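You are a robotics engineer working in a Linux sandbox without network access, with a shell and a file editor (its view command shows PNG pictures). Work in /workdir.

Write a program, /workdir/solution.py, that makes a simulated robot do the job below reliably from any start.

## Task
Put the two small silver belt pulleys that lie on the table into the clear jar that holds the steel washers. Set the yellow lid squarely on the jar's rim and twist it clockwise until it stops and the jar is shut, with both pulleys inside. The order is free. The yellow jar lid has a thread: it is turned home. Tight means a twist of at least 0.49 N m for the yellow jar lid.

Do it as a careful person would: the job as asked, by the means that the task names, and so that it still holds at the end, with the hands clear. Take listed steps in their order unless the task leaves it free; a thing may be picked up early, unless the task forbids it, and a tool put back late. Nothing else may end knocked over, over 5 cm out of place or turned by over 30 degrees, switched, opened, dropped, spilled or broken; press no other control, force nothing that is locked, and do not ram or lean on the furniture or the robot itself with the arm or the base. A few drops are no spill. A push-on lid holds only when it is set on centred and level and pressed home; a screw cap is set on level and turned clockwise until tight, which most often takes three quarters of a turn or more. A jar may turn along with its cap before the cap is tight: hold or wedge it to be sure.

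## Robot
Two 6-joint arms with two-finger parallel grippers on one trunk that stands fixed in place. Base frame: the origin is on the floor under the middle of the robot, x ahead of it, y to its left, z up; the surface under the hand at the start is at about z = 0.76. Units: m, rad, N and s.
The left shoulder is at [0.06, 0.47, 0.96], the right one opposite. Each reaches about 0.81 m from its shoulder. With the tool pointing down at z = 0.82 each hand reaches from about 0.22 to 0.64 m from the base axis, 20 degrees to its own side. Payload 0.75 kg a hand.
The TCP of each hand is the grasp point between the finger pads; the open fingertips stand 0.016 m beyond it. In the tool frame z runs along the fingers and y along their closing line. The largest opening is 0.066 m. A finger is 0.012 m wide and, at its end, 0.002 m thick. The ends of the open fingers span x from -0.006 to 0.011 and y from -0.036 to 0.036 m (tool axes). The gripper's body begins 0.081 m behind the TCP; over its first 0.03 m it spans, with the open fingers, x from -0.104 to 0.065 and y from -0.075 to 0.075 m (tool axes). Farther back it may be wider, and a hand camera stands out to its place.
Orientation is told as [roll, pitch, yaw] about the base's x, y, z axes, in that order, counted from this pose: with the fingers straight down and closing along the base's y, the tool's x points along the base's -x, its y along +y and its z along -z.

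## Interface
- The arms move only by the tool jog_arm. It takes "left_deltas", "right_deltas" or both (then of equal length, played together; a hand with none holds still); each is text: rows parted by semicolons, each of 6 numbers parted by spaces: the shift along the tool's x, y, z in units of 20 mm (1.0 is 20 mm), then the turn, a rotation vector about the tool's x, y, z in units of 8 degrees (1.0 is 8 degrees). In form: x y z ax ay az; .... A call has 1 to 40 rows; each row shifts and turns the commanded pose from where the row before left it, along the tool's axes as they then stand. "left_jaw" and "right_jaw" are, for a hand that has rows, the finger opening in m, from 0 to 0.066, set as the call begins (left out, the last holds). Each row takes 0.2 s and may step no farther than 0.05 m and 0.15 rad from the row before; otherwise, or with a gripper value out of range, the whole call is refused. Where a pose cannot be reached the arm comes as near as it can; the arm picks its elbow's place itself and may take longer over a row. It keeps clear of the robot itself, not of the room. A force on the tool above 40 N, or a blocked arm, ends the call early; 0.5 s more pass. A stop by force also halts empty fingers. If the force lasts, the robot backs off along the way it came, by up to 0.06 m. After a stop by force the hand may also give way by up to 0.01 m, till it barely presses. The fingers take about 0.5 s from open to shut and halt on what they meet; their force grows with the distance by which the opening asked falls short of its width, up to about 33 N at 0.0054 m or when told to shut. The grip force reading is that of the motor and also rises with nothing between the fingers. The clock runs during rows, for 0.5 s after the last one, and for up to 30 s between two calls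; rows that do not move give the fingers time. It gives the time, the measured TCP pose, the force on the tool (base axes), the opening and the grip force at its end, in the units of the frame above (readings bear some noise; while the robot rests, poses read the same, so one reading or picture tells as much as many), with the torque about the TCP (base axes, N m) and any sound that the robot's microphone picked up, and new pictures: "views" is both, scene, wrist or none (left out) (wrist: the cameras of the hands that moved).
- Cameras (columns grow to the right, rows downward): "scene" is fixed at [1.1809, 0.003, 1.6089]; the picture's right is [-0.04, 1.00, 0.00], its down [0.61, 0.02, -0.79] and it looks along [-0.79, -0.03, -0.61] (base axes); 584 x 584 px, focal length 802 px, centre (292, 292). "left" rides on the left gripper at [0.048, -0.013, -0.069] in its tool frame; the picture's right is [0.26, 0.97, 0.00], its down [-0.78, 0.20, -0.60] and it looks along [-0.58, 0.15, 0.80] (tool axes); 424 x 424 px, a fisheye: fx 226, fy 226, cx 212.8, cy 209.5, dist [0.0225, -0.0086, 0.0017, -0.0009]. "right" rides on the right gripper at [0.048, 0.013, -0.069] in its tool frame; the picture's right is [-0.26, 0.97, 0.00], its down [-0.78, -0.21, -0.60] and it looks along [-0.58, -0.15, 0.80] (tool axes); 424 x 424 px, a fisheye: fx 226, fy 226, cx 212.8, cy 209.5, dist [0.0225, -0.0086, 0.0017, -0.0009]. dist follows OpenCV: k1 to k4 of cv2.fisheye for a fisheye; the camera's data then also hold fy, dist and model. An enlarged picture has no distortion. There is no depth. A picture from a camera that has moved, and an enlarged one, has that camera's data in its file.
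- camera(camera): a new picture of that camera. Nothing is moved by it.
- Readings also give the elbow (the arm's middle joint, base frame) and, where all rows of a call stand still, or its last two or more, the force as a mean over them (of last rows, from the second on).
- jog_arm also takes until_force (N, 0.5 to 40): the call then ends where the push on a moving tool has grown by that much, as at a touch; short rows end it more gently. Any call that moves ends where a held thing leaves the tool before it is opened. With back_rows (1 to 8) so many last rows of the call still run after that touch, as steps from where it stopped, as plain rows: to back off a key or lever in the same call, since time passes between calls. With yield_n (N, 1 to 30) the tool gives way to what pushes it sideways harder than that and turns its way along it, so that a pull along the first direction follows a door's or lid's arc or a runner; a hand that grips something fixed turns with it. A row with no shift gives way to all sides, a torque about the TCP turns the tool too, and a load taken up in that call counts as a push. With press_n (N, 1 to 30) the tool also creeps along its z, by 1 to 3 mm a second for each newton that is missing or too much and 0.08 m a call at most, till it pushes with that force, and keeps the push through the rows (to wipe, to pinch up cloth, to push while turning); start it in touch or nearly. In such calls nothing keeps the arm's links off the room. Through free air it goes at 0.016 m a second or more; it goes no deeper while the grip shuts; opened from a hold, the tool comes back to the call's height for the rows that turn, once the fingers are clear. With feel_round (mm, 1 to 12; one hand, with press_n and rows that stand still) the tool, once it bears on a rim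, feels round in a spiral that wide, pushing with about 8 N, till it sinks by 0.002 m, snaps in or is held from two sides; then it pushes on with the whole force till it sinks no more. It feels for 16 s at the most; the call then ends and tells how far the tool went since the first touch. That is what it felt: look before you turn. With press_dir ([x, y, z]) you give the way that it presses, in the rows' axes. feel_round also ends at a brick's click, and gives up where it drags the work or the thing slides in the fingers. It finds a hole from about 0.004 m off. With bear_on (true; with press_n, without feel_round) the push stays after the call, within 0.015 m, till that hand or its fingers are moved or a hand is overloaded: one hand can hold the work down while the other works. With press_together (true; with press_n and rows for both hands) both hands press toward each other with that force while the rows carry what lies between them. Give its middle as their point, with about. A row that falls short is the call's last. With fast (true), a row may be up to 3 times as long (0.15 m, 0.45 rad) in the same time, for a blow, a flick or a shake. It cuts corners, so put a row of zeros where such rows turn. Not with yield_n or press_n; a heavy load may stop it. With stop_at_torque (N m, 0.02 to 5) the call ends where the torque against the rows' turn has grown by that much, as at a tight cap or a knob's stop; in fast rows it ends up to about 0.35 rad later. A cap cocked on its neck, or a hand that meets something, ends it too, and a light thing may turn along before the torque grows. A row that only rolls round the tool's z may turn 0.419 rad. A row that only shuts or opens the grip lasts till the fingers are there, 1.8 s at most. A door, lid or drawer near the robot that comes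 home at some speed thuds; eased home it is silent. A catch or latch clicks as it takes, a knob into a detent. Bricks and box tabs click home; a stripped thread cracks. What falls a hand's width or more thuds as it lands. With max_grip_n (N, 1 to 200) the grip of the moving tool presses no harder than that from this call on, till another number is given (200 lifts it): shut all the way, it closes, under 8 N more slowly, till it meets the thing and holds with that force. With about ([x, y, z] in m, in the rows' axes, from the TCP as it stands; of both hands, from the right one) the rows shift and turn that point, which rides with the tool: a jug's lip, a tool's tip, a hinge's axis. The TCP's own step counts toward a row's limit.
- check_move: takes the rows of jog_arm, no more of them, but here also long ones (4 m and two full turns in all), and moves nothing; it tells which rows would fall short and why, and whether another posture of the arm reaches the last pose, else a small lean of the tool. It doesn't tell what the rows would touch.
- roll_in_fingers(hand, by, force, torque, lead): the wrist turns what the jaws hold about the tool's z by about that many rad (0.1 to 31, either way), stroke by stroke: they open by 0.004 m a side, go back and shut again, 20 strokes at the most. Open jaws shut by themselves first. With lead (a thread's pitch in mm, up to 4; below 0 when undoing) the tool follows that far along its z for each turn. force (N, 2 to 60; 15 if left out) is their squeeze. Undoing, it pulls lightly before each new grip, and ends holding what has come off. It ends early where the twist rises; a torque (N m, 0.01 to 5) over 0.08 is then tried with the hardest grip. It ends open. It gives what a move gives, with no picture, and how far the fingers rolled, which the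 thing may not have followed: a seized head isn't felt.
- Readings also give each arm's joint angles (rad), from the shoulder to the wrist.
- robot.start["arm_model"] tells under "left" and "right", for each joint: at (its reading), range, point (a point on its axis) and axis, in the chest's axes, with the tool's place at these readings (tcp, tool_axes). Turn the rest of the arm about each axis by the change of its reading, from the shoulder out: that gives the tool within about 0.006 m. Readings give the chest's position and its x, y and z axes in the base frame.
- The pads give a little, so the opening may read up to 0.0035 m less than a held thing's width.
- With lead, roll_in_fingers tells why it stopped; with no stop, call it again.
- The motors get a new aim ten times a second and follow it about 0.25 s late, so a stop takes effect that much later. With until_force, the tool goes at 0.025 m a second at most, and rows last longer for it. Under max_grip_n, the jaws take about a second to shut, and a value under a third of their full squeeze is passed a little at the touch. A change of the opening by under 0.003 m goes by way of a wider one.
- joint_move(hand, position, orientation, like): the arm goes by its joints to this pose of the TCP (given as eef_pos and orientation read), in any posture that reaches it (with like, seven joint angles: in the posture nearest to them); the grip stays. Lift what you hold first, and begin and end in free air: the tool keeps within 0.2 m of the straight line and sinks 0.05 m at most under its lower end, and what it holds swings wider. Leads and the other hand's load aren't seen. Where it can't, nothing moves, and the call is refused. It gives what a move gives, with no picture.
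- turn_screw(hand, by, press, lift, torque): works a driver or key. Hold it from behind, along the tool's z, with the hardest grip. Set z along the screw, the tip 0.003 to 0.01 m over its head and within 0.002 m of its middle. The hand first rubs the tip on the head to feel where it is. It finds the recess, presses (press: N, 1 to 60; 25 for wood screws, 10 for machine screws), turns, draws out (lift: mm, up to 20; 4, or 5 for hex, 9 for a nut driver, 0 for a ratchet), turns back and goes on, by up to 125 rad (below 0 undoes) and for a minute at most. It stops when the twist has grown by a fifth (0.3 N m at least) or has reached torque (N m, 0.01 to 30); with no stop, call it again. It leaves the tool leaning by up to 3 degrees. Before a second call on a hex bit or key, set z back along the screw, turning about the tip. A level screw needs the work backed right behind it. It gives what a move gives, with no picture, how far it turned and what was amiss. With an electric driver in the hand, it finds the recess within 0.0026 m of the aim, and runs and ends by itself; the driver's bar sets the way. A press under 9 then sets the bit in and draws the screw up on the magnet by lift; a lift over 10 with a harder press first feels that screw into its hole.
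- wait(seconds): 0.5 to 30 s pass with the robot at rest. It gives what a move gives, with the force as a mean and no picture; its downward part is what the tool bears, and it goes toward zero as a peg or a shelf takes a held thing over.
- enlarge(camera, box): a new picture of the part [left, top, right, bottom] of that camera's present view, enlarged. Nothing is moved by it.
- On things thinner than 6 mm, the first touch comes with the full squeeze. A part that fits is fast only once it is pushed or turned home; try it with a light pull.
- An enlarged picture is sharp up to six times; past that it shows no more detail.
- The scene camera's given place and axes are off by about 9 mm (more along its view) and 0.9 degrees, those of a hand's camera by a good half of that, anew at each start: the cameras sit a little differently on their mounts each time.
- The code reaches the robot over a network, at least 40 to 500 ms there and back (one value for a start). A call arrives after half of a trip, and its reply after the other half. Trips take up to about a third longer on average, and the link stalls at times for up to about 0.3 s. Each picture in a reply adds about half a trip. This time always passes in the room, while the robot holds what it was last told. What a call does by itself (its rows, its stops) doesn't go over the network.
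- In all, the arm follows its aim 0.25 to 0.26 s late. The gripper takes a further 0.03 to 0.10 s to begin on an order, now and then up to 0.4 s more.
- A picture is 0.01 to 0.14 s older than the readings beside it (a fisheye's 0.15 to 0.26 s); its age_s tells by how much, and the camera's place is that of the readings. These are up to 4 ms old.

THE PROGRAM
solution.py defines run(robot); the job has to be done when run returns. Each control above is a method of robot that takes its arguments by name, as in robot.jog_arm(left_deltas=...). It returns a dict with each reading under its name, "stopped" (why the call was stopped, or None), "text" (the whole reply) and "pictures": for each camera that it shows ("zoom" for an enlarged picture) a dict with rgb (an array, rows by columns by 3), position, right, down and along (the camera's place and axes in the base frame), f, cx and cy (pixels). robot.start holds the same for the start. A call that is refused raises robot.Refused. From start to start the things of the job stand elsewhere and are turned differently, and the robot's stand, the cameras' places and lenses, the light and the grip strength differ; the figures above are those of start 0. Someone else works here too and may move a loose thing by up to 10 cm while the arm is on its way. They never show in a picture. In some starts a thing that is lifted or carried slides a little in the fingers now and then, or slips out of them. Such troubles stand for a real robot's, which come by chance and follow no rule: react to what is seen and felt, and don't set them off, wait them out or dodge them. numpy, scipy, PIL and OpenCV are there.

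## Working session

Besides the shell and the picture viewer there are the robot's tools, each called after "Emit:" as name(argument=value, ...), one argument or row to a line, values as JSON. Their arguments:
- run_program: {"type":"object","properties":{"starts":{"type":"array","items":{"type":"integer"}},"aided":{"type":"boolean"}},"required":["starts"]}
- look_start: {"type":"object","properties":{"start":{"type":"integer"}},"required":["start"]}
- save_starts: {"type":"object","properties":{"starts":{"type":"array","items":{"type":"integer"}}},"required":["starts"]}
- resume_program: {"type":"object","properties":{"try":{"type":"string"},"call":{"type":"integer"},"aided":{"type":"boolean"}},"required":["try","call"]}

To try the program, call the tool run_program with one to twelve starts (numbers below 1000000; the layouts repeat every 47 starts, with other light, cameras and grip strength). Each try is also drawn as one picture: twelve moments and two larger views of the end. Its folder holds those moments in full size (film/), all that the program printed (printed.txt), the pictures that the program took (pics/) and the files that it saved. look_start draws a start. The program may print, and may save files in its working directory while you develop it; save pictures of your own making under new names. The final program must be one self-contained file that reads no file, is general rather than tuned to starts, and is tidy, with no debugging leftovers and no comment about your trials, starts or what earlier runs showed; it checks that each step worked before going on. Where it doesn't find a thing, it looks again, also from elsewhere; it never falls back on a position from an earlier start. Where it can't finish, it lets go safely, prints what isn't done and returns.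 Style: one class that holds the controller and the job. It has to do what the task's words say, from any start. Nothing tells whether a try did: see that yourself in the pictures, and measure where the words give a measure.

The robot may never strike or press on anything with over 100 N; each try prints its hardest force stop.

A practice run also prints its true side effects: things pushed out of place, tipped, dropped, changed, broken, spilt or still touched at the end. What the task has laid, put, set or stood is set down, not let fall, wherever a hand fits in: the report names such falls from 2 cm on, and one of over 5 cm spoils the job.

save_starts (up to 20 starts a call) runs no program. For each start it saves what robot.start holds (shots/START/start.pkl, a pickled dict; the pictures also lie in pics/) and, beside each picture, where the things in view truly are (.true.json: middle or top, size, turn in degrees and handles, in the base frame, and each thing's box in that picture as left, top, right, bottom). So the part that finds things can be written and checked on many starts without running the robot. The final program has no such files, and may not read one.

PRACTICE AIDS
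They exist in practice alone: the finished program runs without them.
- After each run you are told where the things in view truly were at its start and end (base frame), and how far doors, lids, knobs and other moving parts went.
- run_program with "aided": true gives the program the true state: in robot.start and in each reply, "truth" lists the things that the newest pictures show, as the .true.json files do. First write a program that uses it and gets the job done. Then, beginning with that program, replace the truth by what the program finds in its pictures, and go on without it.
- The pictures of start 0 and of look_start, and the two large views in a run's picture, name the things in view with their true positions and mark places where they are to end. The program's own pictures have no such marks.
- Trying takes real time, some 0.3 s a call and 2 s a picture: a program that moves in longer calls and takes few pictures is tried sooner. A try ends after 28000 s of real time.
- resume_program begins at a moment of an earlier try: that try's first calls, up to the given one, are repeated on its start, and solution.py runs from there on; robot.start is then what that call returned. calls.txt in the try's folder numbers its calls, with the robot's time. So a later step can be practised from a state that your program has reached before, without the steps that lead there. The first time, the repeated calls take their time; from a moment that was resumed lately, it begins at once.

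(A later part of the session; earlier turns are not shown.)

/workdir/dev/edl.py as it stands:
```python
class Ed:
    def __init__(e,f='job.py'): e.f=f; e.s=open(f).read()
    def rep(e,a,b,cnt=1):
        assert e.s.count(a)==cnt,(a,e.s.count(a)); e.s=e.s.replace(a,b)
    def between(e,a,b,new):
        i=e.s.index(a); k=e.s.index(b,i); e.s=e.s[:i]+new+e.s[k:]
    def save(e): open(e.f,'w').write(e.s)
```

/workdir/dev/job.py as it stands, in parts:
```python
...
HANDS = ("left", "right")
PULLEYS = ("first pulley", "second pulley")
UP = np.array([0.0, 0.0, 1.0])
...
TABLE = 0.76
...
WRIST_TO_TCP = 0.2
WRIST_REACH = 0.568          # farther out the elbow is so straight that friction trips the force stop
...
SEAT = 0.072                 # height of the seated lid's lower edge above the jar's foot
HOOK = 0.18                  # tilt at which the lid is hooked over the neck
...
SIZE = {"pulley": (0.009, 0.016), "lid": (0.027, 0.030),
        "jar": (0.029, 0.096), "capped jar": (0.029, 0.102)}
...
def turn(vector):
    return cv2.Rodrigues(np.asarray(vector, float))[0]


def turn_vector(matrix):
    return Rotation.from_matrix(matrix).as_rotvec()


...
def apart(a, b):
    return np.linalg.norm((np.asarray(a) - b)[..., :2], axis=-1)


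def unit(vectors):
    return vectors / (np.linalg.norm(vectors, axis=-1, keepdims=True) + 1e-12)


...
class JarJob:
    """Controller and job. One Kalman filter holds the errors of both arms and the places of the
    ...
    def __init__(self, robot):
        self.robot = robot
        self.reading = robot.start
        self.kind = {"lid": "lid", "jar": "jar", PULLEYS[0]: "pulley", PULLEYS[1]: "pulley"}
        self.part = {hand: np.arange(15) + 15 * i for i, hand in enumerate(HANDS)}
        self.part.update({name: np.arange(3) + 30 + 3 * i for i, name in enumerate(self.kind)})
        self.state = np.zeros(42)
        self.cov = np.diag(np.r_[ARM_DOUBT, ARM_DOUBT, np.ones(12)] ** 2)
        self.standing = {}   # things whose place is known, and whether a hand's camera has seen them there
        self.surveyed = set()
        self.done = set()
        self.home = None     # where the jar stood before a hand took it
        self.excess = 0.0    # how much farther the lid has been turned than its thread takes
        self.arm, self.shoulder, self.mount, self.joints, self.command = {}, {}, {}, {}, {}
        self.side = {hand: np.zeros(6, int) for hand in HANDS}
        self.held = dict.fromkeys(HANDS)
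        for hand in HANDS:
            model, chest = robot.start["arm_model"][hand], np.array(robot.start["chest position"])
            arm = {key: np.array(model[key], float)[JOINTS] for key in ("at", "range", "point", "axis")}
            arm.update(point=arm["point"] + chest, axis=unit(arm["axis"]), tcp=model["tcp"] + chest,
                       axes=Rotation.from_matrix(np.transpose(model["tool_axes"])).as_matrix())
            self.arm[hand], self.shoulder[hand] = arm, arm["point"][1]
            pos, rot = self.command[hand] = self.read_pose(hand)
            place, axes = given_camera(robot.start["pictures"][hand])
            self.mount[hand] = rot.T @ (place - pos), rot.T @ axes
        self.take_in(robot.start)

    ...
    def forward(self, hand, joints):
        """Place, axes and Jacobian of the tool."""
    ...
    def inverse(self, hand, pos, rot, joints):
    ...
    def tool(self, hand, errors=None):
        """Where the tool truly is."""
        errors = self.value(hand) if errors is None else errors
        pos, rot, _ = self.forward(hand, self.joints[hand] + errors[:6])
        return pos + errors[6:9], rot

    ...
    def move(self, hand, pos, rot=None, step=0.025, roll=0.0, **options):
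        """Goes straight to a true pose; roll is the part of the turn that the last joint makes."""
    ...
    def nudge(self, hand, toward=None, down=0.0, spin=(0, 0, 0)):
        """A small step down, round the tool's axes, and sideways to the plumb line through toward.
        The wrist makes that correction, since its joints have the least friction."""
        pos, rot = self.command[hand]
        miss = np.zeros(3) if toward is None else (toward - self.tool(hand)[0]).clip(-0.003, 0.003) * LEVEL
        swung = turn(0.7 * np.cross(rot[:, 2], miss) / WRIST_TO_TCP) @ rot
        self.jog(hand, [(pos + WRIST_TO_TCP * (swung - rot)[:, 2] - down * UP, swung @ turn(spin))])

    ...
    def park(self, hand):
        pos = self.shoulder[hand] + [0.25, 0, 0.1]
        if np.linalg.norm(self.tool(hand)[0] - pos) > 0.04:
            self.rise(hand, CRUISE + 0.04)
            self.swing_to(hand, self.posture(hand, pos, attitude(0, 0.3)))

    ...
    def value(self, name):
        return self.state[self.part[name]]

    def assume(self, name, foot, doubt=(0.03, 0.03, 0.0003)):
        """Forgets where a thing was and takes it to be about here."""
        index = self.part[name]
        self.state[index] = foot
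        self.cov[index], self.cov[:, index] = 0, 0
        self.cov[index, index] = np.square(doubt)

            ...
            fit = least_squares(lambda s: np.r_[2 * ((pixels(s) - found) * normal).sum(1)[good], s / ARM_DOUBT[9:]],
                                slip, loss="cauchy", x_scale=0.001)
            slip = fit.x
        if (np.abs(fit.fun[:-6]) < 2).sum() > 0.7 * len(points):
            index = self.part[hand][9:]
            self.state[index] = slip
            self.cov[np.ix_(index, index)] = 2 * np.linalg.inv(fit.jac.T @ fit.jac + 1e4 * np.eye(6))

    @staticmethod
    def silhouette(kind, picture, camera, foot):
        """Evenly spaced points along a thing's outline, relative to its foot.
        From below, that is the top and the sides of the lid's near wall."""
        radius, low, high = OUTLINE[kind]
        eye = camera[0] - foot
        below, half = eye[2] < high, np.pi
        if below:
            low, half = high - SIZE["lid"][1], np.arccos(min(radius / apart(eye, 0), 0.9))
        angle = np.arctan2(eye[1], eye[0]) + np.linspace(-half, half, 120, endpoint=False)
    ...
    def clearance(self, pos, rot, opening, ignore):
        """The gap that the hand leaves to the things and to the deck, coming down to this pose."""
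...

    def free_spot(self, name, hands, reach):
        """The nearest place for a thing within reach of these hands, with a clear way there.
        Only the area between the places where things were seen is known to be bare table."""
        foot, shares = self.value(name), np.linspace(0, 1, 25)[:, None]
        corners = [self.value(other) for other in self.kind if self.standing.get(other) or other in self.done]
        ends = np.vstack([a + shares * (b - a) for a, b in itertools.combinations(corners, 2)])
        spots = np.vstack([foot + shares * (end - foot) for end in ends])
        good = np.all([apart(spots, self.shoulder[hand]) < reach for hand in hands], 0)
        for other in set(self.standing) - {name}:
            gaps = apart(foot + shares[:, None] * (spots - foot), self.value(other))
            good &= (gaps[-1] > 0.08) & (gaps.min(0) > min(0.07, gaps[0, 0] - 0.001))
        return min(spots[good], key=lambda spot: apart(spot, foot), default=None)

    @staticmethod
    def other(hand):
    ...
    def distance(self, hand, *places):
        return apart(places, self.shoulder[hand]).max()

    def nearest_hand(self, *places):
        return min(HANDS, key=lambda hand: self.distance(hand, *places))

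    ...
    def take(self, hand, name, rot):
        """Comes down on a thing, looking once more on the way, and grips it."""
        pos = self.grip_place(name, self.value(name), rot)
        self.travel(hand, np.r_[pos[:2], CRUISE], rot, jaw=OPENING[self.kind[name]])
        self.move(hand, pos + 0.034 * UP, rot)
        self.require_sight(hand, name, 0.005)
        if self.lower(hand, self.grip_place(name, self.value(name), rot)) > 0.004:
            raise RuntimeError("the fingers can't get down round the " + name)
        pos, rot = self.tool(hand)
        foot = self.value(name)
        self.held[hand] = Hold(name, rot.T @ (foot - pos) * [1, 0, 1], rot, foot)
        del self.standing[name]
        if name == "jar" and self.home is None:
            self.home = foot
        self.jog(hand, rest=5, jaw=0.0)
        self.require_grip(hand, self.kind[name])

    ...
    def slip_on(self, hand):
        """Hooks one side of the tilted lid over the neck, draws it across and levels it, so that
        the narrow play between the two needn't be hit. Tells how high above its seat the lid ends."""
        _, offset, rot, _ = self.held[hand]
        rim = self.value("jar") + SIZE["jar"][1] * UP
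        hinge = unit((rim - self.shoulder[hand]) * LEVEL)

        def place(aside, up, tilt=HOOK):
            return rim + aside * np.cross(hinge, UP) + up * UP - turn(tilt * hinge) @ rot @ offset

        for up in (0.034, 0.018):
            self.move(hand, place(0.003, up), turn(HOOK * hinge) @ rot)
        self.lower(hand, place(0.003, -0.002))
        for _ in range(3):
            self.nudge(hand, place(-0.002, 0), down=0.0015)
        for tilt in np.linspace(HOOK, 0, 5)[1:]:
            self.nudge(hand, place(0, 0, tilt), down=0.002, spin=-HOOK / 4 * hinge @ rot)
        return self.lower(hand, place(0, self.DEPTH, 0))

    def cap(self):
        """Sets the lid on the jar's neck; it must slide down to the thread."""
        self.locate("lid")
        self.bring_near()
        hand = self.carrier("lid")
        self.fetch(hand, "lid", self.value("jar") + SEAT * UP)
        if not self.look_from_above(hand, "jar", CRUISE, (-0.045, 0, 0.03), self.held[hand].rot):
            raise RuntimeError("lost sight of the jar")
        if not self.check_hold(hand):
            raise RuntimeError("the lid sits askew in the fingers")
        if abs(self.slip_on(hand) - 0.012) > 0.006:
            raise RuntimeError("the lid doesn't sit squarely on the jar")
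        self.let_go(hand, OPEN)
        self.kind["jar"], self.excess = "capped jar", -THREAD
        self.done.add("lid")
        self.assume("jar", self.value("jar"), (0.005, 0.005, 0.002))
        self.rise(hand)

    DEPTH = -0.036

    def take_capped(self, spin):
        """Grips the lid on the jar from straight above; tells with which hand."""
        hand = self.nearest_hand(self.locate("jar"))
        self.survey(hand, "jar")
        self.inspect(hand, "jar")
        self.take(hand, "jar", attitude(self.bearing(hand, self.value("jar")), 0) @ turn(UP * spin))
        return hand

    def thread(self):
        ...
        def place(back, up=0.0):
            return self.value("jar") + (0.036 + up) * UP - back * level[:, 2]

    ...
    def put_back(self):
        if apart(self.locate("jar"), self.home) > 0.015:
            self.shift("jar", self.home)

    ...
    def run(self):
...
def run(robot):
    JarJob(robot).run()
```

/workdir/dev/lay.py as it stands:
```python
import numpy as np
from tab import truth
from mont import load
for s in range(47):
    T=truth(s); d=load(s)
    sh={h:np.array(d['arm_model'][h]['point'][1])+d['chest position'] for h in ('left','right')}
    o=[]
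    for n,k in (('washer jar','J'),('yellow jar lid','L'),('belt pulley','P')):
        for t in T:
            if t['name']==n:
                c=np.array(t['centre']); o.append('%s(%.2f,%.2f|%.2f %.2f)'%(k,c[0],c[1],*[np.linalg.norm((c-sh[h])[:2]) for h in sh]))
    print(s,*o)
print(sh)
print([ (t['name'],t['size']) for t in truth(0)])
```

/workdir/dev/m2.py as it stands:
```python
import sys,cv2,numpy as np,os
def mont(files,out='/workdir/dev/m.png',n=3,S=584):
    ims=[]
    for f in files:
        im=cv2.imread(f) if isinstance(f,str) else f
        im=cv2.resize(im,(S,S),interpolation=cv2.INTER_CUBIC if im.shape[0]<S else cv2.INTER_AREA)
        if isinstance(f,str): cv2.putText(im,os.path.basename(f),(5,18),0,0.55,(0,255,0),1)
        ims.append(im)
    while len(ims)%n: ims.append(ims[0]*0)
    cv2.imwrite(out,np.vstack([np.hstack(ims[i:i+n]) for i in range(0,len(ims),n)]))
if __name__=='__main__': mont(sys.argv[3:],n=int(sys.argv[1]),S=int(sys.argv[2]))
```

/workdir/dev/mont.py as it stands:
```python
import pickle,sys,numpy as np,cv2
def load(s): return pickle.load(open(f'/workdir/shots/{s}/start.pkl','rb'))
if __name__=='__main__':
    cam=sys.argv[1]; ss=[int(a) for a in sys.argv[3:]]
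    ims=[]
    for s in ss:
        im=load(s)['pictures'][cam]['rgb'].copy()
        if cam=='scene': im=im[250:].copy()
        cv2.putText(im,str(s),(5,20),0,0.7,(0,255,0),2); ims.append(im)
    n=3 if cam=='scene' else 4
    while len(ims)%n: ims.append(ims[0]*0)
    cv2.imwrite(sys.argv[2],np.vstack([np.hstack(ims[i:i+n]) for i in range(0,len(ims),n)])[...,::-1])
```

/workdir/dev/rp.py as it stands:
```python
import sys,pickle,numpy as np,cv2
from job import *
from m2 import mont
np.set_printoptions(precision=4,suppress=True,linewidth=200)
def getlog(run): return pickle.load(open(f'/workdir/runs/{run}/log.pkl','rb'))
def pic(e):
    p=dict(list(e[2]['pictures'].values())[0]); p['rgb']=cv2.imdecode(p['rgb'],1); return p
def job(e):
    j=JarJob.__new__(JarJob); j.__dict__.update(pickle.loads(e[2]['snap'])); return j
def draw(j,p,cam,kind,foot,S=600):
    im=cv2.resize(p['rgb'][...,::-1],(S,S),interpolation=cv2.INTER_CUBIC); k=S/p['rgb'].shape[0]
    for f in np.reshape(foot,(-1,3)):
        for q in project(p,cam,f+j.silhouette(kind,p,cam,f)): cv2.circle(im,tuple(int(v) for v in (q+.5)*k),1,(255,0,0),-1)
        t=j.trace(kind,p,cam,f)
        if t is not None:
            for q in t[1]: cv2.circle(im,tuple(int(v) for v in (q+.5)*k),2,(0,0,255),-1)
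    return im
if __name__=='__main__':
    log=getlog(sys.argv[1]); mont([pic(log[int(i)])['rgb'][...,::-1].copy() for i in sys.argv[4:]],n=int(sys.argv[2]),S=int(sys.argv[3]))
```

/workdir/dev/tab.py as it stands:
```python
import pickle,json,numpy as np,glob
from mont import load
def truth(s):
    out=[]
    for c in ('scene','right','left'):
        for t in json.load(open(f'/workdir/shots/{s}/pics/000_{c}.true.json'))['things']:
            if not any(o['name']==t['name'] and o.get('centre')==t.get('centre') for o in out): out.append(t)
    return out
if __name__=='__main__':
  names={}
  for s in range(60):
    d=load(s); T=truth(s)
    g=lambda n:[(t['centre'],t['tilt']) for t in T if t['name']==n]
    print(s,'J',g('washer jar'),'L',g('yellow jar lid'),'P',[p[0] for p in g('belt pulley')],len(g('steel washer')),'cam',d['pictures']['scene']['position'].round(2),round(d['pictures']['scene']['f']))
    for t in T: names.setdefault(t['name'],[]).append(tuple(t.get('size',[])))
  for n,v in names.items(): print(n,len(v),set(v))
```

```bash
cd /workdir/runs && sed -n 1,75p 021_start1/trace.txt | grep -v "False" | cut -c1-190; cd ../dev; python3 lay.py
```

```text
  4   4.2 > overview
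      found {'lid': array([ 0.3857, -0.1565,  0.76  ]), 'jar': array([ 0.3787, -0.0625,  0.76  ]), 'first pulley': array([0.4112, 0.2185, 0.76  ]), 'second pulley': array([0.2319, 0.1348, 0.
  9   4.2 > locate jar
 10  11.7    mv r err [ 0.5  0.6 -0.9] [ 0.3792 -0.0619  0.9641] z[-0.2 -0. ] F[-14.3, -20.9, -6.2] T[0.17, -0.32, -0.06] o0.0662
 12  11.7    see r jar zoom  True [ 0.4064 -0.0822  0.76  ] rel [ 22.3 -13.7   3. ]
 12  11.7    see r lid fish  True [ 0.4127 -0.1723  0.76  ] rel [ 28.6 -17.7  -0.1]
 12  11.7 > survey right jar
 13  13.5    mv r err [ 1.1  0.7 -0.2] [ 0.3947 -0.0919  0.9948] z[3.1 3.4] F[16.2, 19.8, 4.6] T[-0.34, 0.15, -0.01] o0.0662
 15  13.5    see r jar zoom  True [ 0.4036 -0.0825  0.76  ] rel [-0.1 -1.4 -0.4]
 15  13.5    see r lid fish  True [ 0.4107 -0.1744  0.76  ] rel [ 0.4  0.6 -0. ]
 16  16.8    mv r err [ 1.6 -0.1 -1.4] [ 0.3754 -0.0548  0.9336] z[0.2 0. ] F[-13.8, -19.0, -4.7] T[0.04, -0.18, 0.03] o0.0662
 18  16.8    see r jar zoom  True [ 0.4032 -0.0799  0.76  ] rel [-0.6  1.6 -0.1]
 18  16.8    see r lid fish  True [ 0.4114 -0.1722  0.76  ] rel [ 0.  -0.1  0. ]
 19  21.8    mv r err [-0.6 -0.5 -4.9] [ 0.4329 -0.1069  0.9101] z[-0.3 -0.2] F[-9.2, -7.4, 0.4] T[0.25, -0.13, -0.06] o0.0662
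 21  21.8    see r jar zoom  True [ 0.4034 -0.0808  0.76  ] rel [-0.5 -0.3 -0.3]
 21  21.8    see r lid fish  True [ 0.4106 -0.1745  0.7599] rel [ 0.2 -0.7 -0.2]
      errors [  2.  -1.   2. -49.   9.  22.  -2.   1.  -2.   4.   0.   0.  -2.   5.   1.]
 21  21.8 > locate lid
 21  21.8 > locate jar
 21  21.8 > fetch right lid [ 0.4035 -0.0813  0.8321]
 21  21.8 > survey right lid
      errors [  2.  -1.   2. -49.   9.  22.  -2.   1.  -2.   4.   0.   0.  -2.   5.   1.]
 22  24.9    mv r err [ 0.   0.3 -3.2] [ 0.4106 -0.1742  0.9218] z[ 0.1 -0.1] F[15.5, 13.1, 0.3] T[-0.3, 0.17, 0.08] o0.0662
 24  24.9    see r lid zoom  True [ 0.4099 -0.1741  0.7598] rel [-0.2 -0.1 -0.6]
 24  24.9    see r jar fish  True [ 0.4029 -0.0805  0.7601] rel [-0.2 -0.1 -0.3]
 24  24.9 > plan_grip right lid [ 0.4035 -0.0813  0.8321]
      plan z [ 0.0389  0.078  -0.9962] x [-0.4445 -0.8916 -0.0872]
 24  24.9 > take right lid
 25  27.2    mv r err [-0.5  0.4 -2.2] [ 0.4094 -0.1736  0.9028] z[2.2 4.5] F[12.9, 10.1, -1.2] T[-0.25, 0.09, 0.01] o0.0662
 26  28.8    mv r err [ 1.3  0.1 -2.9] [ 0.4112 -0.1739  0.8164] z[2.  4.7] F[2.6, 2.5, 5.8] T[-0.27, 0.22, 0.09] o0.0662
 28  28.8    see r lid zoom  True [ 0.4084 -0.1726  0.7598] rel [-1.1  0.7 -0.3]
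 28  28.8    see r jar fish  True [ 0.4011 -0.0794  0.7602] rel [-0.3  0.   0.1]
 28  28.8 > lower right [ 0.408  -0.1728  0.7852]
 29  30.1    nd r [ 1.6 -0.9 27.6] lag -3.1 [ 0.4096 -0.1738  0.8128] z[1.5 4.6] F[0.2, -0.1, 4.5] T[-0.04, 0.11, 0.0] o0.0662 0.06
 30  30.9    nd r [ 0.5  0.1 25.1] lag -1.7 [ 0.4085 -0.1727  0.8103] z[1.3 4.9] F[2.9, 3.2, 5.6] T[-0.28, 0.23, 0.04] o0.0662 0.07
 31  31.8    nd r [-1.3 -1.1 20.6] lag -2.2 [ 0.4068 -0.1739  0.8058] z[1.3 4.9] F[3.6, 1.7, 5.6] T[-0.27, 0.24, 0.08] o0.0662 0.04
 32  32.6    nd r [-1.2 -1.2 16.1] lag -2.8 [ 0.4068 -0.1741  0.8013] z[1.1 4.8] F[1.2, 0.8, 5.4] T[-0.27, 0.25, 0.09] o0.0662 0.06
 33  33.6    nd r [-0.9  1.  11.3] lag -3.7 [ 0.4071 -0.1718  0.7964] z[1.2 5.3] F[-1.9, -1.2, 4.4] T[-0.12, 0.08, 0.05] o0.0662 0.03
 34  34.4    nd r [-0.5  1.2  7.9] lag -3.0 [ 0.4076 -0.1716  0.793 ] z[1.3 5.3] F[2.4, 3.1, 5.5] T[-0.2, 0.29, 0.02] o0.0662 0.02
 35  35.3    nd r [0.2 0.1 4.4] lag -2.4 [ 0.4083 -0.1727  0.7896] z[1.6 5.1] F[3.5, 3.0, 5.2] T[-0.16, 0.35, -0.02] o0.0662 0.03
 36  36.1    nd r [0.5 0.  0.3] lag -2.5 [ 0.4085 -0.1728  0.7855] z[1.6 5. ] F[3.4, 2.4, 5.4] T[-0.16, 0.34, -0.05] o0.0662 0.03
      = lower 0.00031753884619500905
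       [ 0.4086 -0.173   0.785 ] z[1.6 5.1] F[3.3, 4.0, 8.4] T[-0.39, 0.15, -0.01] o0.0510
      TRUTH pulley [0.433, 0.206, 0.768] y-73 t0 | pulley [0.255, 0.121, 0.768] y-64 t0 | jar [0.402, -0.077, 0.808] y82 t0 | lid [0.41, -0.17, 0.775] y-90 t0 |
 39  40.8    mv r err [ 0.7 -1.2 -1.2] [ 0.4092 -0.1742  0.9038] z[1.5 4.9] F[-1.5, -0.5, -9.4] T[0.21, -0.27, 0.01] o0.0510
 40  42.8    mv r err [-1.4 -2.7 -3.5] [ 0.4176 -0.0486  0.9015] z[1.6 4.8] F[-16.5, -18.9, -2.6] T[0.22, -0.32, 0.01] o0.0510
 42  42.8    see r jar zoom  True [ 0.4013 -0.0798  0.7603] rel [-0.2 -0.5  0.1]
 42  42.8 > check_hold right
 43  42.8    see r lid fish  True [ 0.4179 -0.0481  0.8755] rel [ 0.3  0.1 -0.1]
      = check_hold True
 44  44.6    mv r err [-0.9 -1.  -1.3] [ 0.4057 -0.0864  0.9143] z[-6.1 11.5] F[18.2, 17.5, 0.5] T[-0.34, 0.2, 0.08] o0.0510
 45  45.6    mv r err [-0.9 -1.6 -3.2] [ 0.4058 -0.087   0.8965] z[-6.4 11.6] F[-4.0, -3.4, 2.2] T[0.15, -0.1, -0.08] o0.0510
 45  45.6 > lower right [ 0.4066 -0.0854  0.8796]
 46  46.5    nd r [ 0.1 -0.2 14.1] lag -2.7 [ 0.4067 -0.0856  0.8937] z[-6.3 11.9] F[3.2, 2.1, 6.6] T[-0.33, 0.19, 0.11] o0.0510 0.01
 47  47.3    nd r [ 0.2 -0.4 10. ] lag -2.8 [ 0.4068 -0.0858  0.8896] z[-6.2 12. ] F[2.4, 3.5, 6.2] T[-0.3, 0.21, 0.07] o0.0510 0.04
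0 J(0.48,-0.13|0.73 0.54) L(0.41,-0.17|0.73 0.46) P(0.39,0.10|0.50 0.66) P(0.32,-0.07|0.60 0.47)
1 J(0.40,-0.08|0.65 0.52) L(0.41,-0.17|0.73 0.46) P(0.43,0.21|0.46 0.77) P(0.26,0.12|0.40 0.62)
2 J(0.47,0.02|0.60 0.64) L(0.41,-0.07|0.64 0.53) P(0.34,0.10|0.46 0.64) P(0.40,0.12|0.49 0.68)
3 J(0.50,0.44|0.44 1.01) L(0.62,0.52|0.56 1.14) P(0.43,0.70|0.44 1.23) P(0.54,0.62|0.50 1.19)
4 J(0.51,0.50|0.45 1.07) P(0.53,0.73|0.54 1.29) P(0.51,0.58|0.46 1.14)
5 J(0.50,-0.04|0.67 0.62) L(0.51,-0.17|0.78 0.54) P(0.43,0.20|0.46 0.76) P(0.35,-0.01|0.56 0.54)
6 J(0.34,0.00|0.54 0.55) L(0.46,-0.17|0.75 0.50) P(0.50,0.19|0.52 0.79) P(0.43,0.04|0.57 0.63)
7 J(0.52,-0.65|1.21 0.49) P(0.56,-0.52|1.10 0.50) P(0.63,-0.49|1.11 0.57)
8 J(0.66,0.52|0.60 1.15) P(0.47,0.72|0.48 1.26) P(0.40,0.69|0.40 1.21)
9 J(0.36,-0.09|0.63 0.48) L(0.41,-0.17|0.73 0.46) P(0.38,0.04|0.54 0.60) P(0.43,0.06|0.55 0.65)
10 J(0.33,-0.04|0.58 0.50) L(0.41,-0.17|0.73 0.46) P(0.33,0.14|0.42 0.67) P(0.35,0.18|0.41 0.72)
11 J(0.48,0.72|0.49 1.27) P(0.35,0.77|0.41 1.27) P(0.51,0.60|0.47 1.16)
12 J(0.47,-0.08|0.69 0.57) L(0.46,-0.17|0.75 0.50) P(0.54,0.19|0.56 0.82) P(0.36,0.17|0.42 0.71)
13 J(0.40,0.04|0.55 0.61) L(0.46,-0.12|0.71 0.53) P(0.42,0.17|0.47 0.73) P(0.31,0.13|0.42 0.65)
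14 J(0.61,0.40|0.55 1.03) P(0.46,0.71|0.46 1.24) P(0.57,0.45|0.51 1.05)
15 J(0.39,-0.08|0.64 0.51) L(0.41,-0.17|0.73 0.46) P(0.46,0.10|0.54 0.70) P(0.38,0.03|0.55 0.59)
16 J(0.38,0.04|0.53 0.60) L(0.51,-0.17|0.78 0.54) P(0.45,0.05|0.58 0.65) P(0.47,0.16|0.51 0.76)
17 J(0.44,-0.02|0.62 0.59) L(0.41,-0.17|0.73 0.46) P(0.47,0.14|0.52 0.74) P(0.30,-0.07|0.59 0.47)
18 J(0.46,0.01|0.61 0.62) L(0.41,-0.17|0.73 0.46) P(0.32,0.14|0.42 0.66) P(0.40,0.08|0.52 0.64)
19 J(0.54,0.45|0.48 1.04) P(0.53,0.66|0.51 1.22) P(0.38,0.72|0.40 1.23)
20 J(0.42,-0.01|0.60 0.58) L(0.41,-0.17|0.73 0.46) P(0.45,0.13|0.52 0.72) P(0.28,0.10|0.43 0.61)
21 J(0.52,0.64|0.49 1.20) P(0.40,0.72|0.42 1.24) P(0.51,0.43|0.45 1.01)
22 J(0.42,-0.53|1.06 0.37) P(0.62,-0.50|1.12 0.56) P(0.64,-0.37|1.02 0.59)
23 J(0.36,0.02|0.54 0.57) L(0.51,-0.17|0.78 0.54) P(0.44,-0.04|0.63 0.58) P(0.50,0.01|0.64 0.65)
24 J(0.30,0.19|0.37 0.70) P(0.37,0.45|0.31 0.97) P(0.41,0.43|0.36 0.96)
25 J(0.49,0.46|0.43 1.02) P(0.48,0.74|0.50 1.28) P(0.37,0.66|0.36 1.17)
26 J(0.33,0.06|0.49 0.59) L(0.46,-0.12|0.71 0.53) P(0.47,0.00|0.62 0.62) P(0.39,0.08|0.51 0.64)
27 J(0.52,-0.04|0.68 0.63) L(0.51,-0.17|0.78 0.54) P(0.47,0.20|0.50 0.78) P(0.47,0.11|0.54 0.71)
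28 J(0.39,-0.06|0.63 0.53) L(0.41,-0.17|0.73 0.46) P(0.45,0.20|0.47 0.78) P(0.31,0.04|0.49 0.57)
29 J(0.38,-0.08|0.64 0.50) L(0.41,-0.17|0.73 0.46) P(0.41,0.15|0.47 0.71) P(0.32,0.14|0.42 0.66)
30 J(0.37,-0.09|0.64 0.49) L(0.51,-0.17|0.78 0.54) P(0.50,-0.04|0.67 0.62) P(0.52,0.17|0.55 0.78)
31 J(0.42,0.14|0.49 0.71) L(0.41,-0.12|0.69 0.50) P(0.46,-0.01|0.62 0.61) P(0.27,0.01|0.51 0.52)
32 J(0.54,0.63|0.51 1.20) P(0.58,0.68|0.56 1.26) P(0.32,0.60|0.29 1.10)
33 J(0.45,0.51|0.39 1.06) L(0.62,0.52|0.56 1.14) P(0.31,0.73|0.36 1.23) P(0.49,0.63|0.46 1.18)
34 J(0.46,-0.01|0.62 0.61) L(0.41,-0.17|0.73 0.46) P(0.50,0.08|0.59 0.70) P(0.42,0.14|0.49 0.71)
35 J(0.47,-0.75|1.29 0.50) P(0.54,-0.70|1.26 0.53) P(0.50,-0.51|1.07 0.44)
36 J(0.33,-0.01|0.55 0.54) L(0.41,-0.17|0.73 0.46) P(0.41,-0.02|0.60 0.57) P(0.31,0.16|0.40 0.68)
37 J(0.39,0.03|0.55 0.60) L(0.51,-0.17|0.78 0.54) P(0.45,0.20|0.47 0.77) P(0.52,0.17|0.55 0.79)
38 J(0.41,0.02|0.57 0.60) L(0.41,-0.12|0.69 0.50) P(0.34,0.11|0.46 0.64) P(0.25,0.08|0.44 0.58)
39 J(0.39,-0.03|0.60 0.55) L(0.51,-0.17|0.78 0.54) P(0.48,0.20|0.50 0.79) P(0.45,0.11|0.53 0.70)
40 J(0.48,-0.08|0.69 0.57) L(0.41,-0.17|0.73 0.46) P(0.34,0.10|0.47 0.63) P(0.25,-0.03|0.53 0.48)
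41 J(0.33,-0.08|0.61 0.48) L(0.46,-0.12|0.71 0.53) P(0.37,0.09|0.49 0.63) P(0.46,0.12|0.53 0.71)
42 J(0.36,0.07|0.50 0.62) L(0.46,-0.12|0.71 0.53) P(0.46,0.04|0.58 0.65) P(0.44,0.22|0.46 0.79)
43 J(0.36,-0.03|0.59 0.54) L(0.51,-0.17|0.78 0.54) P(0.52,0.11|0.59 0.74) P(0.42,-0.02|0.61 0.57)
44 J(0.37,0.06|0.52 0.61) L(0.46,-0.12|0.71 0.53) P(0.50,0.17|0.53 0.77) P(0.51,0.07|0.60 0.70)
45 J(0.49,0.52|0.43 1.08) P(0.57,0.69|0.55 1.27) P(0.39,0.55|0.34 1.07)
46 J(0.48,-0.01|0.64 0.63) L(0.56,-0.12|0.77 0.61) P(0.43,0.16|0.48 0.73) P(0.41,0.20|0.44 0.76)
{'left': array([0.06  , 0.4701, 0.96  ]), 'right': array([ 0.06  , -0.4699,  0.96  ])}
[('belt pulley', [0.018, 0.018, 0.016]), ('washer jar', [0.058, 0.058, 0.096]), ('belt pulley', [0.018, 0.018, 0.016]), ('yellow jar lid', [0.053, 0.053, 0.03]), ('steel washer', [0.038, 0.038, 0.003]), ('steel washer', [0.038, 0.038, 0.003]), ('steel washer', [0.038, 0.038, 0.003]), ('steel washer', [0.038, 0.038, 0.003]), ('eraser', [0.062, 0.022, 0.012]), ('yellow sticky flag', [0.059, 0.021, 0.0]), ('yellow sticky flag', [0.056, 0.021, 0.0])]
```

```bash
cd /workdir/dev && cat > tl.py <<'EOF'
import sys
from rp import *
log=getlog(sys.argv[1])
for i,e in enumerate(log):
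    if e[0]=='camera' and e[2].get('truth'):
        j=job(e)
        for t in e[2]['truth']:
            if t['name']=='yellow jar lid' and t['centre'][2]>0.78:
                h=min(HANDS,key=lambda h:np.linalg.norm(j.tool(h)[0]-t['centre'])); p,R=j.tool(h)
                print(i,e[1],t['centre'],t['tilt'],np.round(R.T@(t['centre']-p)*1000,1))
EOF
python3 tl.py 021_start1 | head -8; python3 tl.py 021_start22; python3 rp.py 021_start1 2 500 43 64
```

```text
41 {'camera': 'right'} [0.418, -0.045, 0.891] 0 [-2.5  1.1 10.8]
43 {'camera': 'right'} [0.418, -0.045, 0.891] 0 [-2.1  1.4 10.7]
59 {'camera': 'scene'} [0.403, -0.077, 0.848] 3 [-1.   0.4 16. ]
61 {'camera': 'scene'} [0.403, -0.078, 0.886] 4 [-1.6 -0.1 15.6]
63 {'camera': 'right'} [0.42, -0.045, 0.884] 3 [-1.1  0.7 16. ]
64 {'camera': 'right'} [0.42, -0.045, 0.884] 3 [-1.1  0.7 16. ]
78 {'camera': 'scene'} [0.404, -0.076, 0.85] 3 [-1.3  0.  15.4]
80 {'camera': 'scene'} [0.403, -0.076, 0.885] 4 [-1.5  0.4 15.3]
41 {'camera': 'right'} [0.458, -0.554, 0.893] 0 [4.2 0.9 9.4]
43 {'camera': 'right'} [0.458, -0.554, 0.893] 0 [4.4 1.  9.3]
59 {'camera': 'scene'} [0.421, -0.531, 0.854] 3 [ 4.2  0.5 10. ]
61 {'camera': 'scene'} [0.421, -0.533, 0.895] 3 [4.1 0.9 8.8]
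63 {'camera': 'right'} [0.46, -0.556, 0.895] 0 [3.6 0.3 9.7]
65 {'camera': 'right'} [0.46, -0.556, 0.895] 0 [3.6 0.3 9.6]
81 {'camera': 'scene'} [0.423, -0.531, 0.855] 3 [4.3 0.6 9.3]
83 {'camera': 'scene'} [0.425, -0.532, 0.894] 3 [ 4.3 -0.1  9.3]
85 {'camera': 'right'} [0.458, -0.554, 0.894] 0 [ 4.4 -0.1  9.1]
87 {'camera': 'right'} [0.459, -0.554, 0.894] 0 [3.5 0.4 9. ]
104 {'camera': 'scene'} [0.419, -0.529, 0.854] 2 [4.9 0.1 9.4]
106 {'camera': 'scene'} [0.421, -0.529, 0.894] 2 [3.5 0.9 9. ]
108 {'camera': 'right'} [0.46, -0.554, 0.894] 0 [4.4 0.9 9.3]
110 {'camera': 'right'} [0.461, -0.555, 0.894] 0 [3.  0.6 9.3]
126 {'camera': 'scene'} [0.421, -0.533, 0.855] 2 [4.4 0.3 9.2]
128 {'camera': 'scene'} [0.422, -0.533, 0.891] 4 [ 4.2  0.5 10.7]
130 {'camera': 'right'} [0.46, -0.553, 0.891] 2 [ 3.4  0.8 11.2]
132 {'camera': 'right'} [0.46, -0.553, 0.891] 2 [ 3.3  0.8 11.1]
149 {'camera': 'scene'} [0.422, -0.527, 0.854] 4 [ 3.7  0.3 11.7]
151 {'camera': 'scene'} [0.423, -0.528, 0.894] 4 [ 3.2  0.4 10.7]
153 {'camera': 'right'} [0.458, -0.552, 0.893] 2 [ 3.7  0.8 10.8]
155 {'camera': 'right'} [0.458, -0.552, 0.893] 2 [ 3.7  0.8 10.7]
172 {'camera': 'scene'} [0.423, -0.528, 0.855] 4 [ 3.2  0.2 11.2]
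174 {'camera': 'scene'} [0.422, -0.529, 0.893] 4 [ 3.5  0.5 10.3]
176 {'camera': 'right'} [0.458, -0.553, 0.892] 2 [ 4.   1.  11.2]
178 {'camera': 'right'} [0.458, -0.554, 0.892] 2 [ 3.5  0.1 11.2]
195 {'camera': 'scene'} [0.419, -0.53, 0.854] 3 [ 3.6  0.6 11.5]
197 {'camera': 'scene'} [0.419, -0.529, 0.891] 3 [ 3.8  0.5 11.1]
```

View /workdir/dev/m.png

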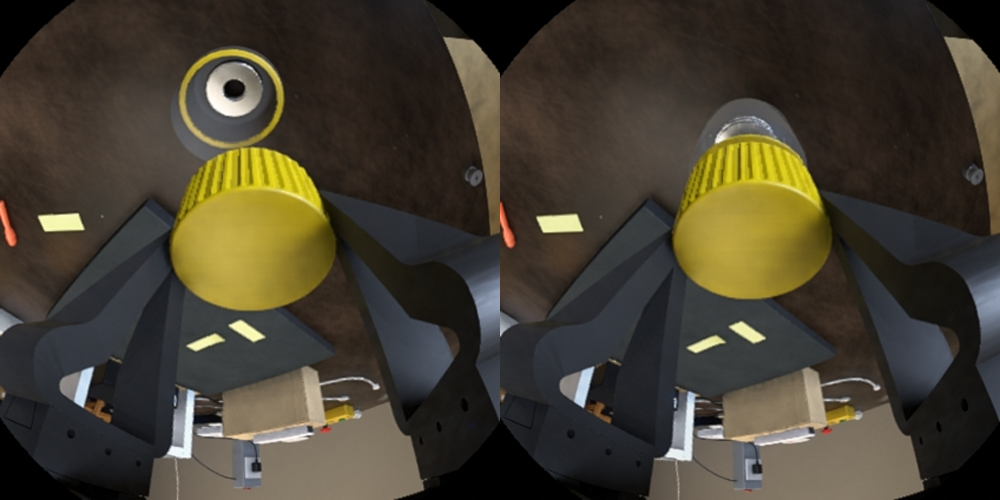

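```bash
cd /workdir/dev && cat > ed4.py <<'EOF'
from edl import Ed
e=Ed()
e.rep('''        for tilt in np.linspace(HOOK, 0, 5)[1:]:
            self.nudge(hand, place(0, 0, tilt), down=0.002, spin=-HOOK / 4 * hinge @ rot)
        return self.lower(hand, place(0, self.DEPTH, 0))
''','''        for tilt in HOOK * np.array([0.75, 0.5, 0.25, 0, 0]):
            spin = turn_vector(self.tool(hand)[1].T @ turn(tilt * hinge) @ rot)
            self.nudge(hand, place(0, 0, tilt), down=0.0015, spin=spin)
        return self.lower(hand, place(0, SEAT - SIZE["jar"][1] - 0.012, 0)) - 0.012
''')
e.rep('''    DEPTH = -0.036

''','')
e.rep('if abs(self.slip_on(hand) - 0.012) > 0.006:','if not -0.007 < self.slip_on(hand) < 0.013:')
e.between('    def free_spot(self','    @staticmethod\n    def other','''    def free_spot(self, name, hands, reach):
        """The nearest place for a thing within reach of these hands, with a clear way there.
        Only the area between the places where things were seen is known to be bare table."""
        foot, shares = self.value(name), np.linspace(0, 1, 25)[:, None]
        corners = self.cleared + [self.value(other) for other, seen in self.standing.items() if seen]
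        ends = np.vstack([a + shares * (b - a) for a, b in itertools.combinations(corners, 2)])
        spots = np.vstack([foot + shares * (end - foot) for end in ends])
        good = np.all([apart(spots, self.shoulder[hand]) < reach for hand in hands], 0)
        for other in set(self.standing) - {name}:
            gaps = apart(foot + shares[:, None] * (spots - foot), self.value(other))
            good &= (gaps[-1] > 0.075) & (gaps.min(0) > min(0.07, gaps[0, 0] - 0.001))
        return min(spots[good], key=lambda spot: apart(spot, foot), default=None)

''')
e.rep('''        self.surveyed = set()
''','''        self.cleared = []    # places from which things were taken
        self.surveyed = set()
''')
e.rep('''        del self.standing[name]
''','''        self.cleared.append(foot)
        del self.standing[name]
''')
e.rep('self.home) > 0.015:','self.home) > 0.03:')
e.save()
EOF
python3 ed4.py && cat > fake.py <<'EOF'
import sys,numpy as np
from job import *
from tab import truth
from mont import load
np.set_printoptions(precision=3,suppress=True,linewidth=200)
class R:
    class Refused(Exception): pass
class Fake(JarJob):
    def __init__(s,n,seed):
        r=R(); r.start=load(n); JarJob.__init__(s,r); s.notes=[]; s.rng=np.random.default_rng(seed*100+n)
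        T=truth(n); g=lambda nm:[np.r_[t['centre'][:2],TABLE] for t in T if t['name']==nm]
        s.T={'jar':g('washer jar')[0],PULLEYS[0]:g('belt pulley')[0],PULLEYS[1]:g('belt pulley')[1]}
        if seed%2: s.T[PULLEYS[0]],s.T[PULLEYS[1]]=s.T[PULLEYS[1]],s.T[PULLEYS[0]]
        L=g('yellow jar lid')
        while not L:
            p=np.mean(list(s.T.values()),0)+np.r_[s.rng.uniform(-.15,.15,2),0]
            if min(apart(p,q) for q in s.T.values())>0.08 and 0.3<s.distance(s.nearest_hand(p),p)<0.6: L=[p]
        s.T['lid']=L[0]
        if seed>1:
            k=list(s.T)[s.rng.integers(4)]
            while 1:
                p=s.T[k]+np.r_[unit(s.rng.normal(size=2))*s.rng.uniform(.03,.1),0]
                if min(apart(p,q) for kk,q in s.T.items() if kk!=k)>0.07 and s.distance(s.nearest_hand(p),p)<0.68 and p[0]>0.25: break
            s.T[k]=p; s.notes.append('moved %s %s'%(k[:3],p[:2]))
        s.j0=s.T['jar'].copy(); s.lifts=0; s.ctx=''
    def lead(s,h,p): return np.zeros(6)
    def fit_mount(s,*a): pass
    def prepare(s):
        for h in HANDS: s.park(h)
        s.overview()
    def flag(s,t):
        if t not in s.notes: s.notes.append(t)
    def jog(s,hand,poses=(),rest=0,jaw=None,**o):
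        for p,r in poses:
            q=s.inverse(hand,p,r,s.joints[hand]); a=s.arm[hand]
            if np.minimum(q-a['range'][:,0],a['range'][:,1]-q).min()<0.01: s.flag('RANGE%d@%s'%(np.minimum(q-a['range'][:,0],a['range'][:,1]-q).argmin(),s.ctx))
            d=np.linalg.norm(p-WRIST_TO_TCP*r[:,2]-s.shoulder[hand])
            if d>WRIST_REACH+0.004: s.flag('FAR%.3f@%s'%(round(d,2),s.ctx))
            s.joints[hand]=q; s.command[hand]=p,r
            if not s.held[hand] or True:
                g=s.clearance(p,r,0.04,[k for k in s.standing if apart(s.value(k),p+0.02*r[:,2])<0.03])
                if g<0.004: s.flag('GAP@%s'%s.ctx)
    def swing_to(s,h,q):
        s.joints[h]=q; s.command[h]=s.forward(h,q)[:2]
    def overview(s):
        for k in s.kind:
            if k not in s.standing and k not in s.done: s.assume(k,s.T[k]); s.standing[k]=False
    def look(s,h,t):
        if any(x and x.name==t for x in s.held.values()): s.standing[t]=True; return True
        for k in {t,*s.standing}:
            if apart(s.T[k],s.tool(h)[0])<0.25: s.assume(k,s.T[k]); s.standing[k]=True
        return t in s.standing
    def require_grip(s,*a): pass
    def check_hold(s,h): return True
    def lower(s,h,pos):
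        d={'set_down':0.02,'slip_on':0.012}.get(sys._getframe(1).f_code.co_name,0)
        s.move(h,pos+d*UP); return d
    def wring(s,h,o):
        s.notes.append('q6 %.1f'%s.joints[h][5]); s.nudge(h,spin=0.4*UP)
    def take(s,h,n,rot):
        s.notes.append('%s:%s%d'%(h[0],n[:3],np.degrees(np.arccos(-rot[2,2]-1e-9))+.5)); JarJob.take(s,h,n,rot)
    def let_go(s,h,o):
        H=s.held[h]; p,r=s.tool(h); f=p+r@H.offset
        if H.name in('jar',) and apart(f,s.T[H.name])>0.005: s.notes.append('(%.0fcm)'%(100*apart(f,s.T[H.name])))
        s.T[H.name]=np.r_[f[:2],TABLE]; JarJob.let_go(s,h,o)
def ctx(n):
    def f(s,*a,**k):
        old=s.ctx; s.ctx=n
        try: return getattr(JarJob,n)(s,*a,**k)
        finally: s.ctx=old
    return f
for n in 'stow cap slip_on thread offer hold_jar set_down look_from_above tighten fetch'.split(): setattr(Fake,n,ctx(n))
if __name__=='__main__':
    import io,contextlib
    for seed in map(int,sys.argv[1].split(',')):
        for n in (map(int,sys.argv[3:]) if sys.argv[3:] else range(47)):
            j=Fake(n,seed); b=io.StringIO()
            with contextlib.redirect_stdout(b): j.run()
            out=' | '.join(dict.fromkeys(l for l in b.getvalue().split('\n') if l and not l.startswith('Done')))
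            line=' '.join(j.notes)+' '+out
            if sys.argv[2]=='all' or out or '@' in line: print(seed,n,line)
EOF
time python3 fake.py 0 all
```

```text
0 0 r:fir30 r:sec0 r:jar5 (6cm) r:lid5 r:jar0 q6 1.8 r:jar5 (6cm) 
0 1 l:fir0 r:sec35 r:lid5 r:jar0 q6 1.8 
0 2 l:fir0 l:sec5 l:jar20 (8cm) l:lid35 l:jar0 q6 -1.4 l:jar20 (8cm) 
0 3 l:fir0 l:sec0 l:lid10 l:jar0 q6 -1.4 
0 4 l:fir0 l:sec10 l:lid20 l:jar0 q6 -1.4 
0 5 l:fir0 r:sec5 r:jar30 (14cm) r:lid30 l:jar0 q6 -1.4 r:jar30 (14cm) 
0 6 l:fir0 l:sec15 l:jar5 (6cm) r:lid20 l:jar0 q6 -1.4 l:jar5 (6cm) 
0 7 r:fir0 r:sec10 r:lid0 r:jar0 q6 1.8 
0 8 l:fir0 l:sec0 FAR0.570@ Trouble: there is no free place for the jar within reach | Not done: the lid isn't on the jar; the lid isn't screwed down; the lid isn't tight; the jar isn't seen standing in its place
0 9 r:fir25 l:sec5 r:lid5 r:jar0 q6 1.8 
0 10 l:fir0 l:sec0 FAR0.570@look_from_above r:lid0 r:jar0 q6 1.8 
0 11 l:fir0 l:sec0 l:lid25 l:jar0 q6 -1.4 
0 12 l:fir5 r:fir30 l:sec0 r:sec30 r:jar25 (17cm) r:lid25 l:jar0 q6 -1.4 r:jar25 (17cm) 
0 13 l:fir0 l:sec5 l:jar5 (2cm) r:lid20 l:jar0 q6 -1.4 
0 14 l:fir0 l:sec10 l:jar5 (4cm) l:lid45 l:jar0 q6 -1.4 l:jar5 (4cm) 
0 15 l:fir5 r:sec30 r:lid5 r:jar0 q6 1.8 
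0 16 l:fir30 l:sec0 r:lid20 l:jar0 q6 -1.4 
0 17 l:fir0 r:sec0 r:jar15 (7cm) r:lid5 r:jar0 q6 1.8 r:jar15 (7cm) 
0 18 l:fir0 l:sec10 l:jar20 (8cm) r:lid30 l:jar0 q6 -1.4 l:jar20 (8cm) 
0 19 l:fir0 l:sec0 l:lid0 l:jar0 q6 -1.4 
0 20 l:fir0 l:sec0 FAR0.570@look_from_above r:jar15 (5cm) r:lid5 r:jar0 q6 1.8 r:jar15 (5cm) 
0 21 l:fir0 l:sec0 l:lid5 l:jar0 q6 -1.4 
0 22 r:fir10 r:sec15 r:lid10 r:jar0 q6 1.8 
0 23 r:fir15 l:sec30 FAR0.570@look_from_above r:lid10 l:jar0 q6 -1.4 
0 24 l:fir0 l:sec0 l:lid0 l:jar0 q6 -1.4 
0 25 l:fir0 l:sec0 l:lid15 l:jar0 q6 -1.4 
0 26 l:fir25 l:sec10 r:lid15 l:jar0 q6 -1.4 
0 27 l:fir0 l:sec0 FAR0.570@ Trouble: the jar is out of the left hand's reach | Not done: the lid isn't on the jar; the lid isn't screwed down; the lid isn't tight; the jar isn't seen standing in its place
0 28 l:fir0 r:sec10 r:lid5 r:jar0 q6 1.8 
0 29 l:fir0 l:sec0 FAR0.570@look_from_above r:lid5 r:jar0 q6 1.8 
0 30 r:fir30 l:sec5 r:lid0 r:jar0 q6 1.8 
0 31 l:fir25 l:sec0 r:lid0 l:lid30 l:jar0 q6 -1.4 
0 32 l:fir40 GAP@fetch GAP@look_from_above l:sec0 l:lid0 l:jar0 q6 -1.4 
0 33 l:fir0 l:sec0 l:lid10 l:jar0 q6 -1.4 
0 34 l:fir15 l:sec0 r:jar20 (8cm) r:lid5 r:jar0 q6 1.8 r:jar20 (8cm) 
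0 35 r:fir10 r:sec0 r:lid5 r:jar0 q6 1.8 
0 36 r:fir20 l:sec0 r:lid0 r:jar0 q6 1.8 
0 37 l:fir0 l:sec5 l:jar5 (3cm) r:lid25 FAR0.570@look_from_above l:jar0 q6 -1.4 l:jar5 (3cm) 
0 38 l:fir10 l:sec0 l:jar10 (4cm) r:lid20 l:jar0 q6 -1.4 l:jar10 (4cm) 
0 39 l:fir0 l:sec0 l:jar15 (15cm) r:lid5 l:lid30 l:jar0 q6 -1.4 l:jar15 (15cm) 
0 40 r:fir25 r:sec5 r:jar10 (5cm) r:lid5 r:jar0 q6 1.8 r:jar10 (5cm) FAR0.570@ 
0 41 l:fir0 l:sec0 r:lid0 r:jar0 q6 1.8 
0 42 l:fir30 l:sec0 r:lid25 l:jar0 q6 -1.4 
0 43 l:fir15 r:sec40 r:lid0 r:jar0 q6 1.8 
0 44 l:fir0 l:sec20 r:lid20 l:jar0 q6 -1.4 
0 45 l:fir5 l:sec10 l:lid0 l:jar0 q6 -1.4 
0 46 FAR0.570@look_from_above l:fir0 l:sec0 l:jar30 (12cm) r:lid25 l:lid45 l:jar0 q6 -1.4 l:jar30 (12cm) 
real	0m36.267s
user	0m36.366s
sys	0m0.096s
```

```bash
cd /workdir/dev && python3 -c "
from mont import load
from m2 import mont
mont([load(s)['pictures']['scene']['rgb'][...,::-1].copy() for s in (8,3,22,24,27,35)],n=3,S=520)"; ls ../runs/019_start3/film | head -20
```

```text
00_0s.png
01_33s.png
02_51s.png
03_79s.png
04_106s.png
05_145s.png
06_167s.png
07_205s.png
08_275s.png
09_345s.png
10_365s.png
11_407s.png
```

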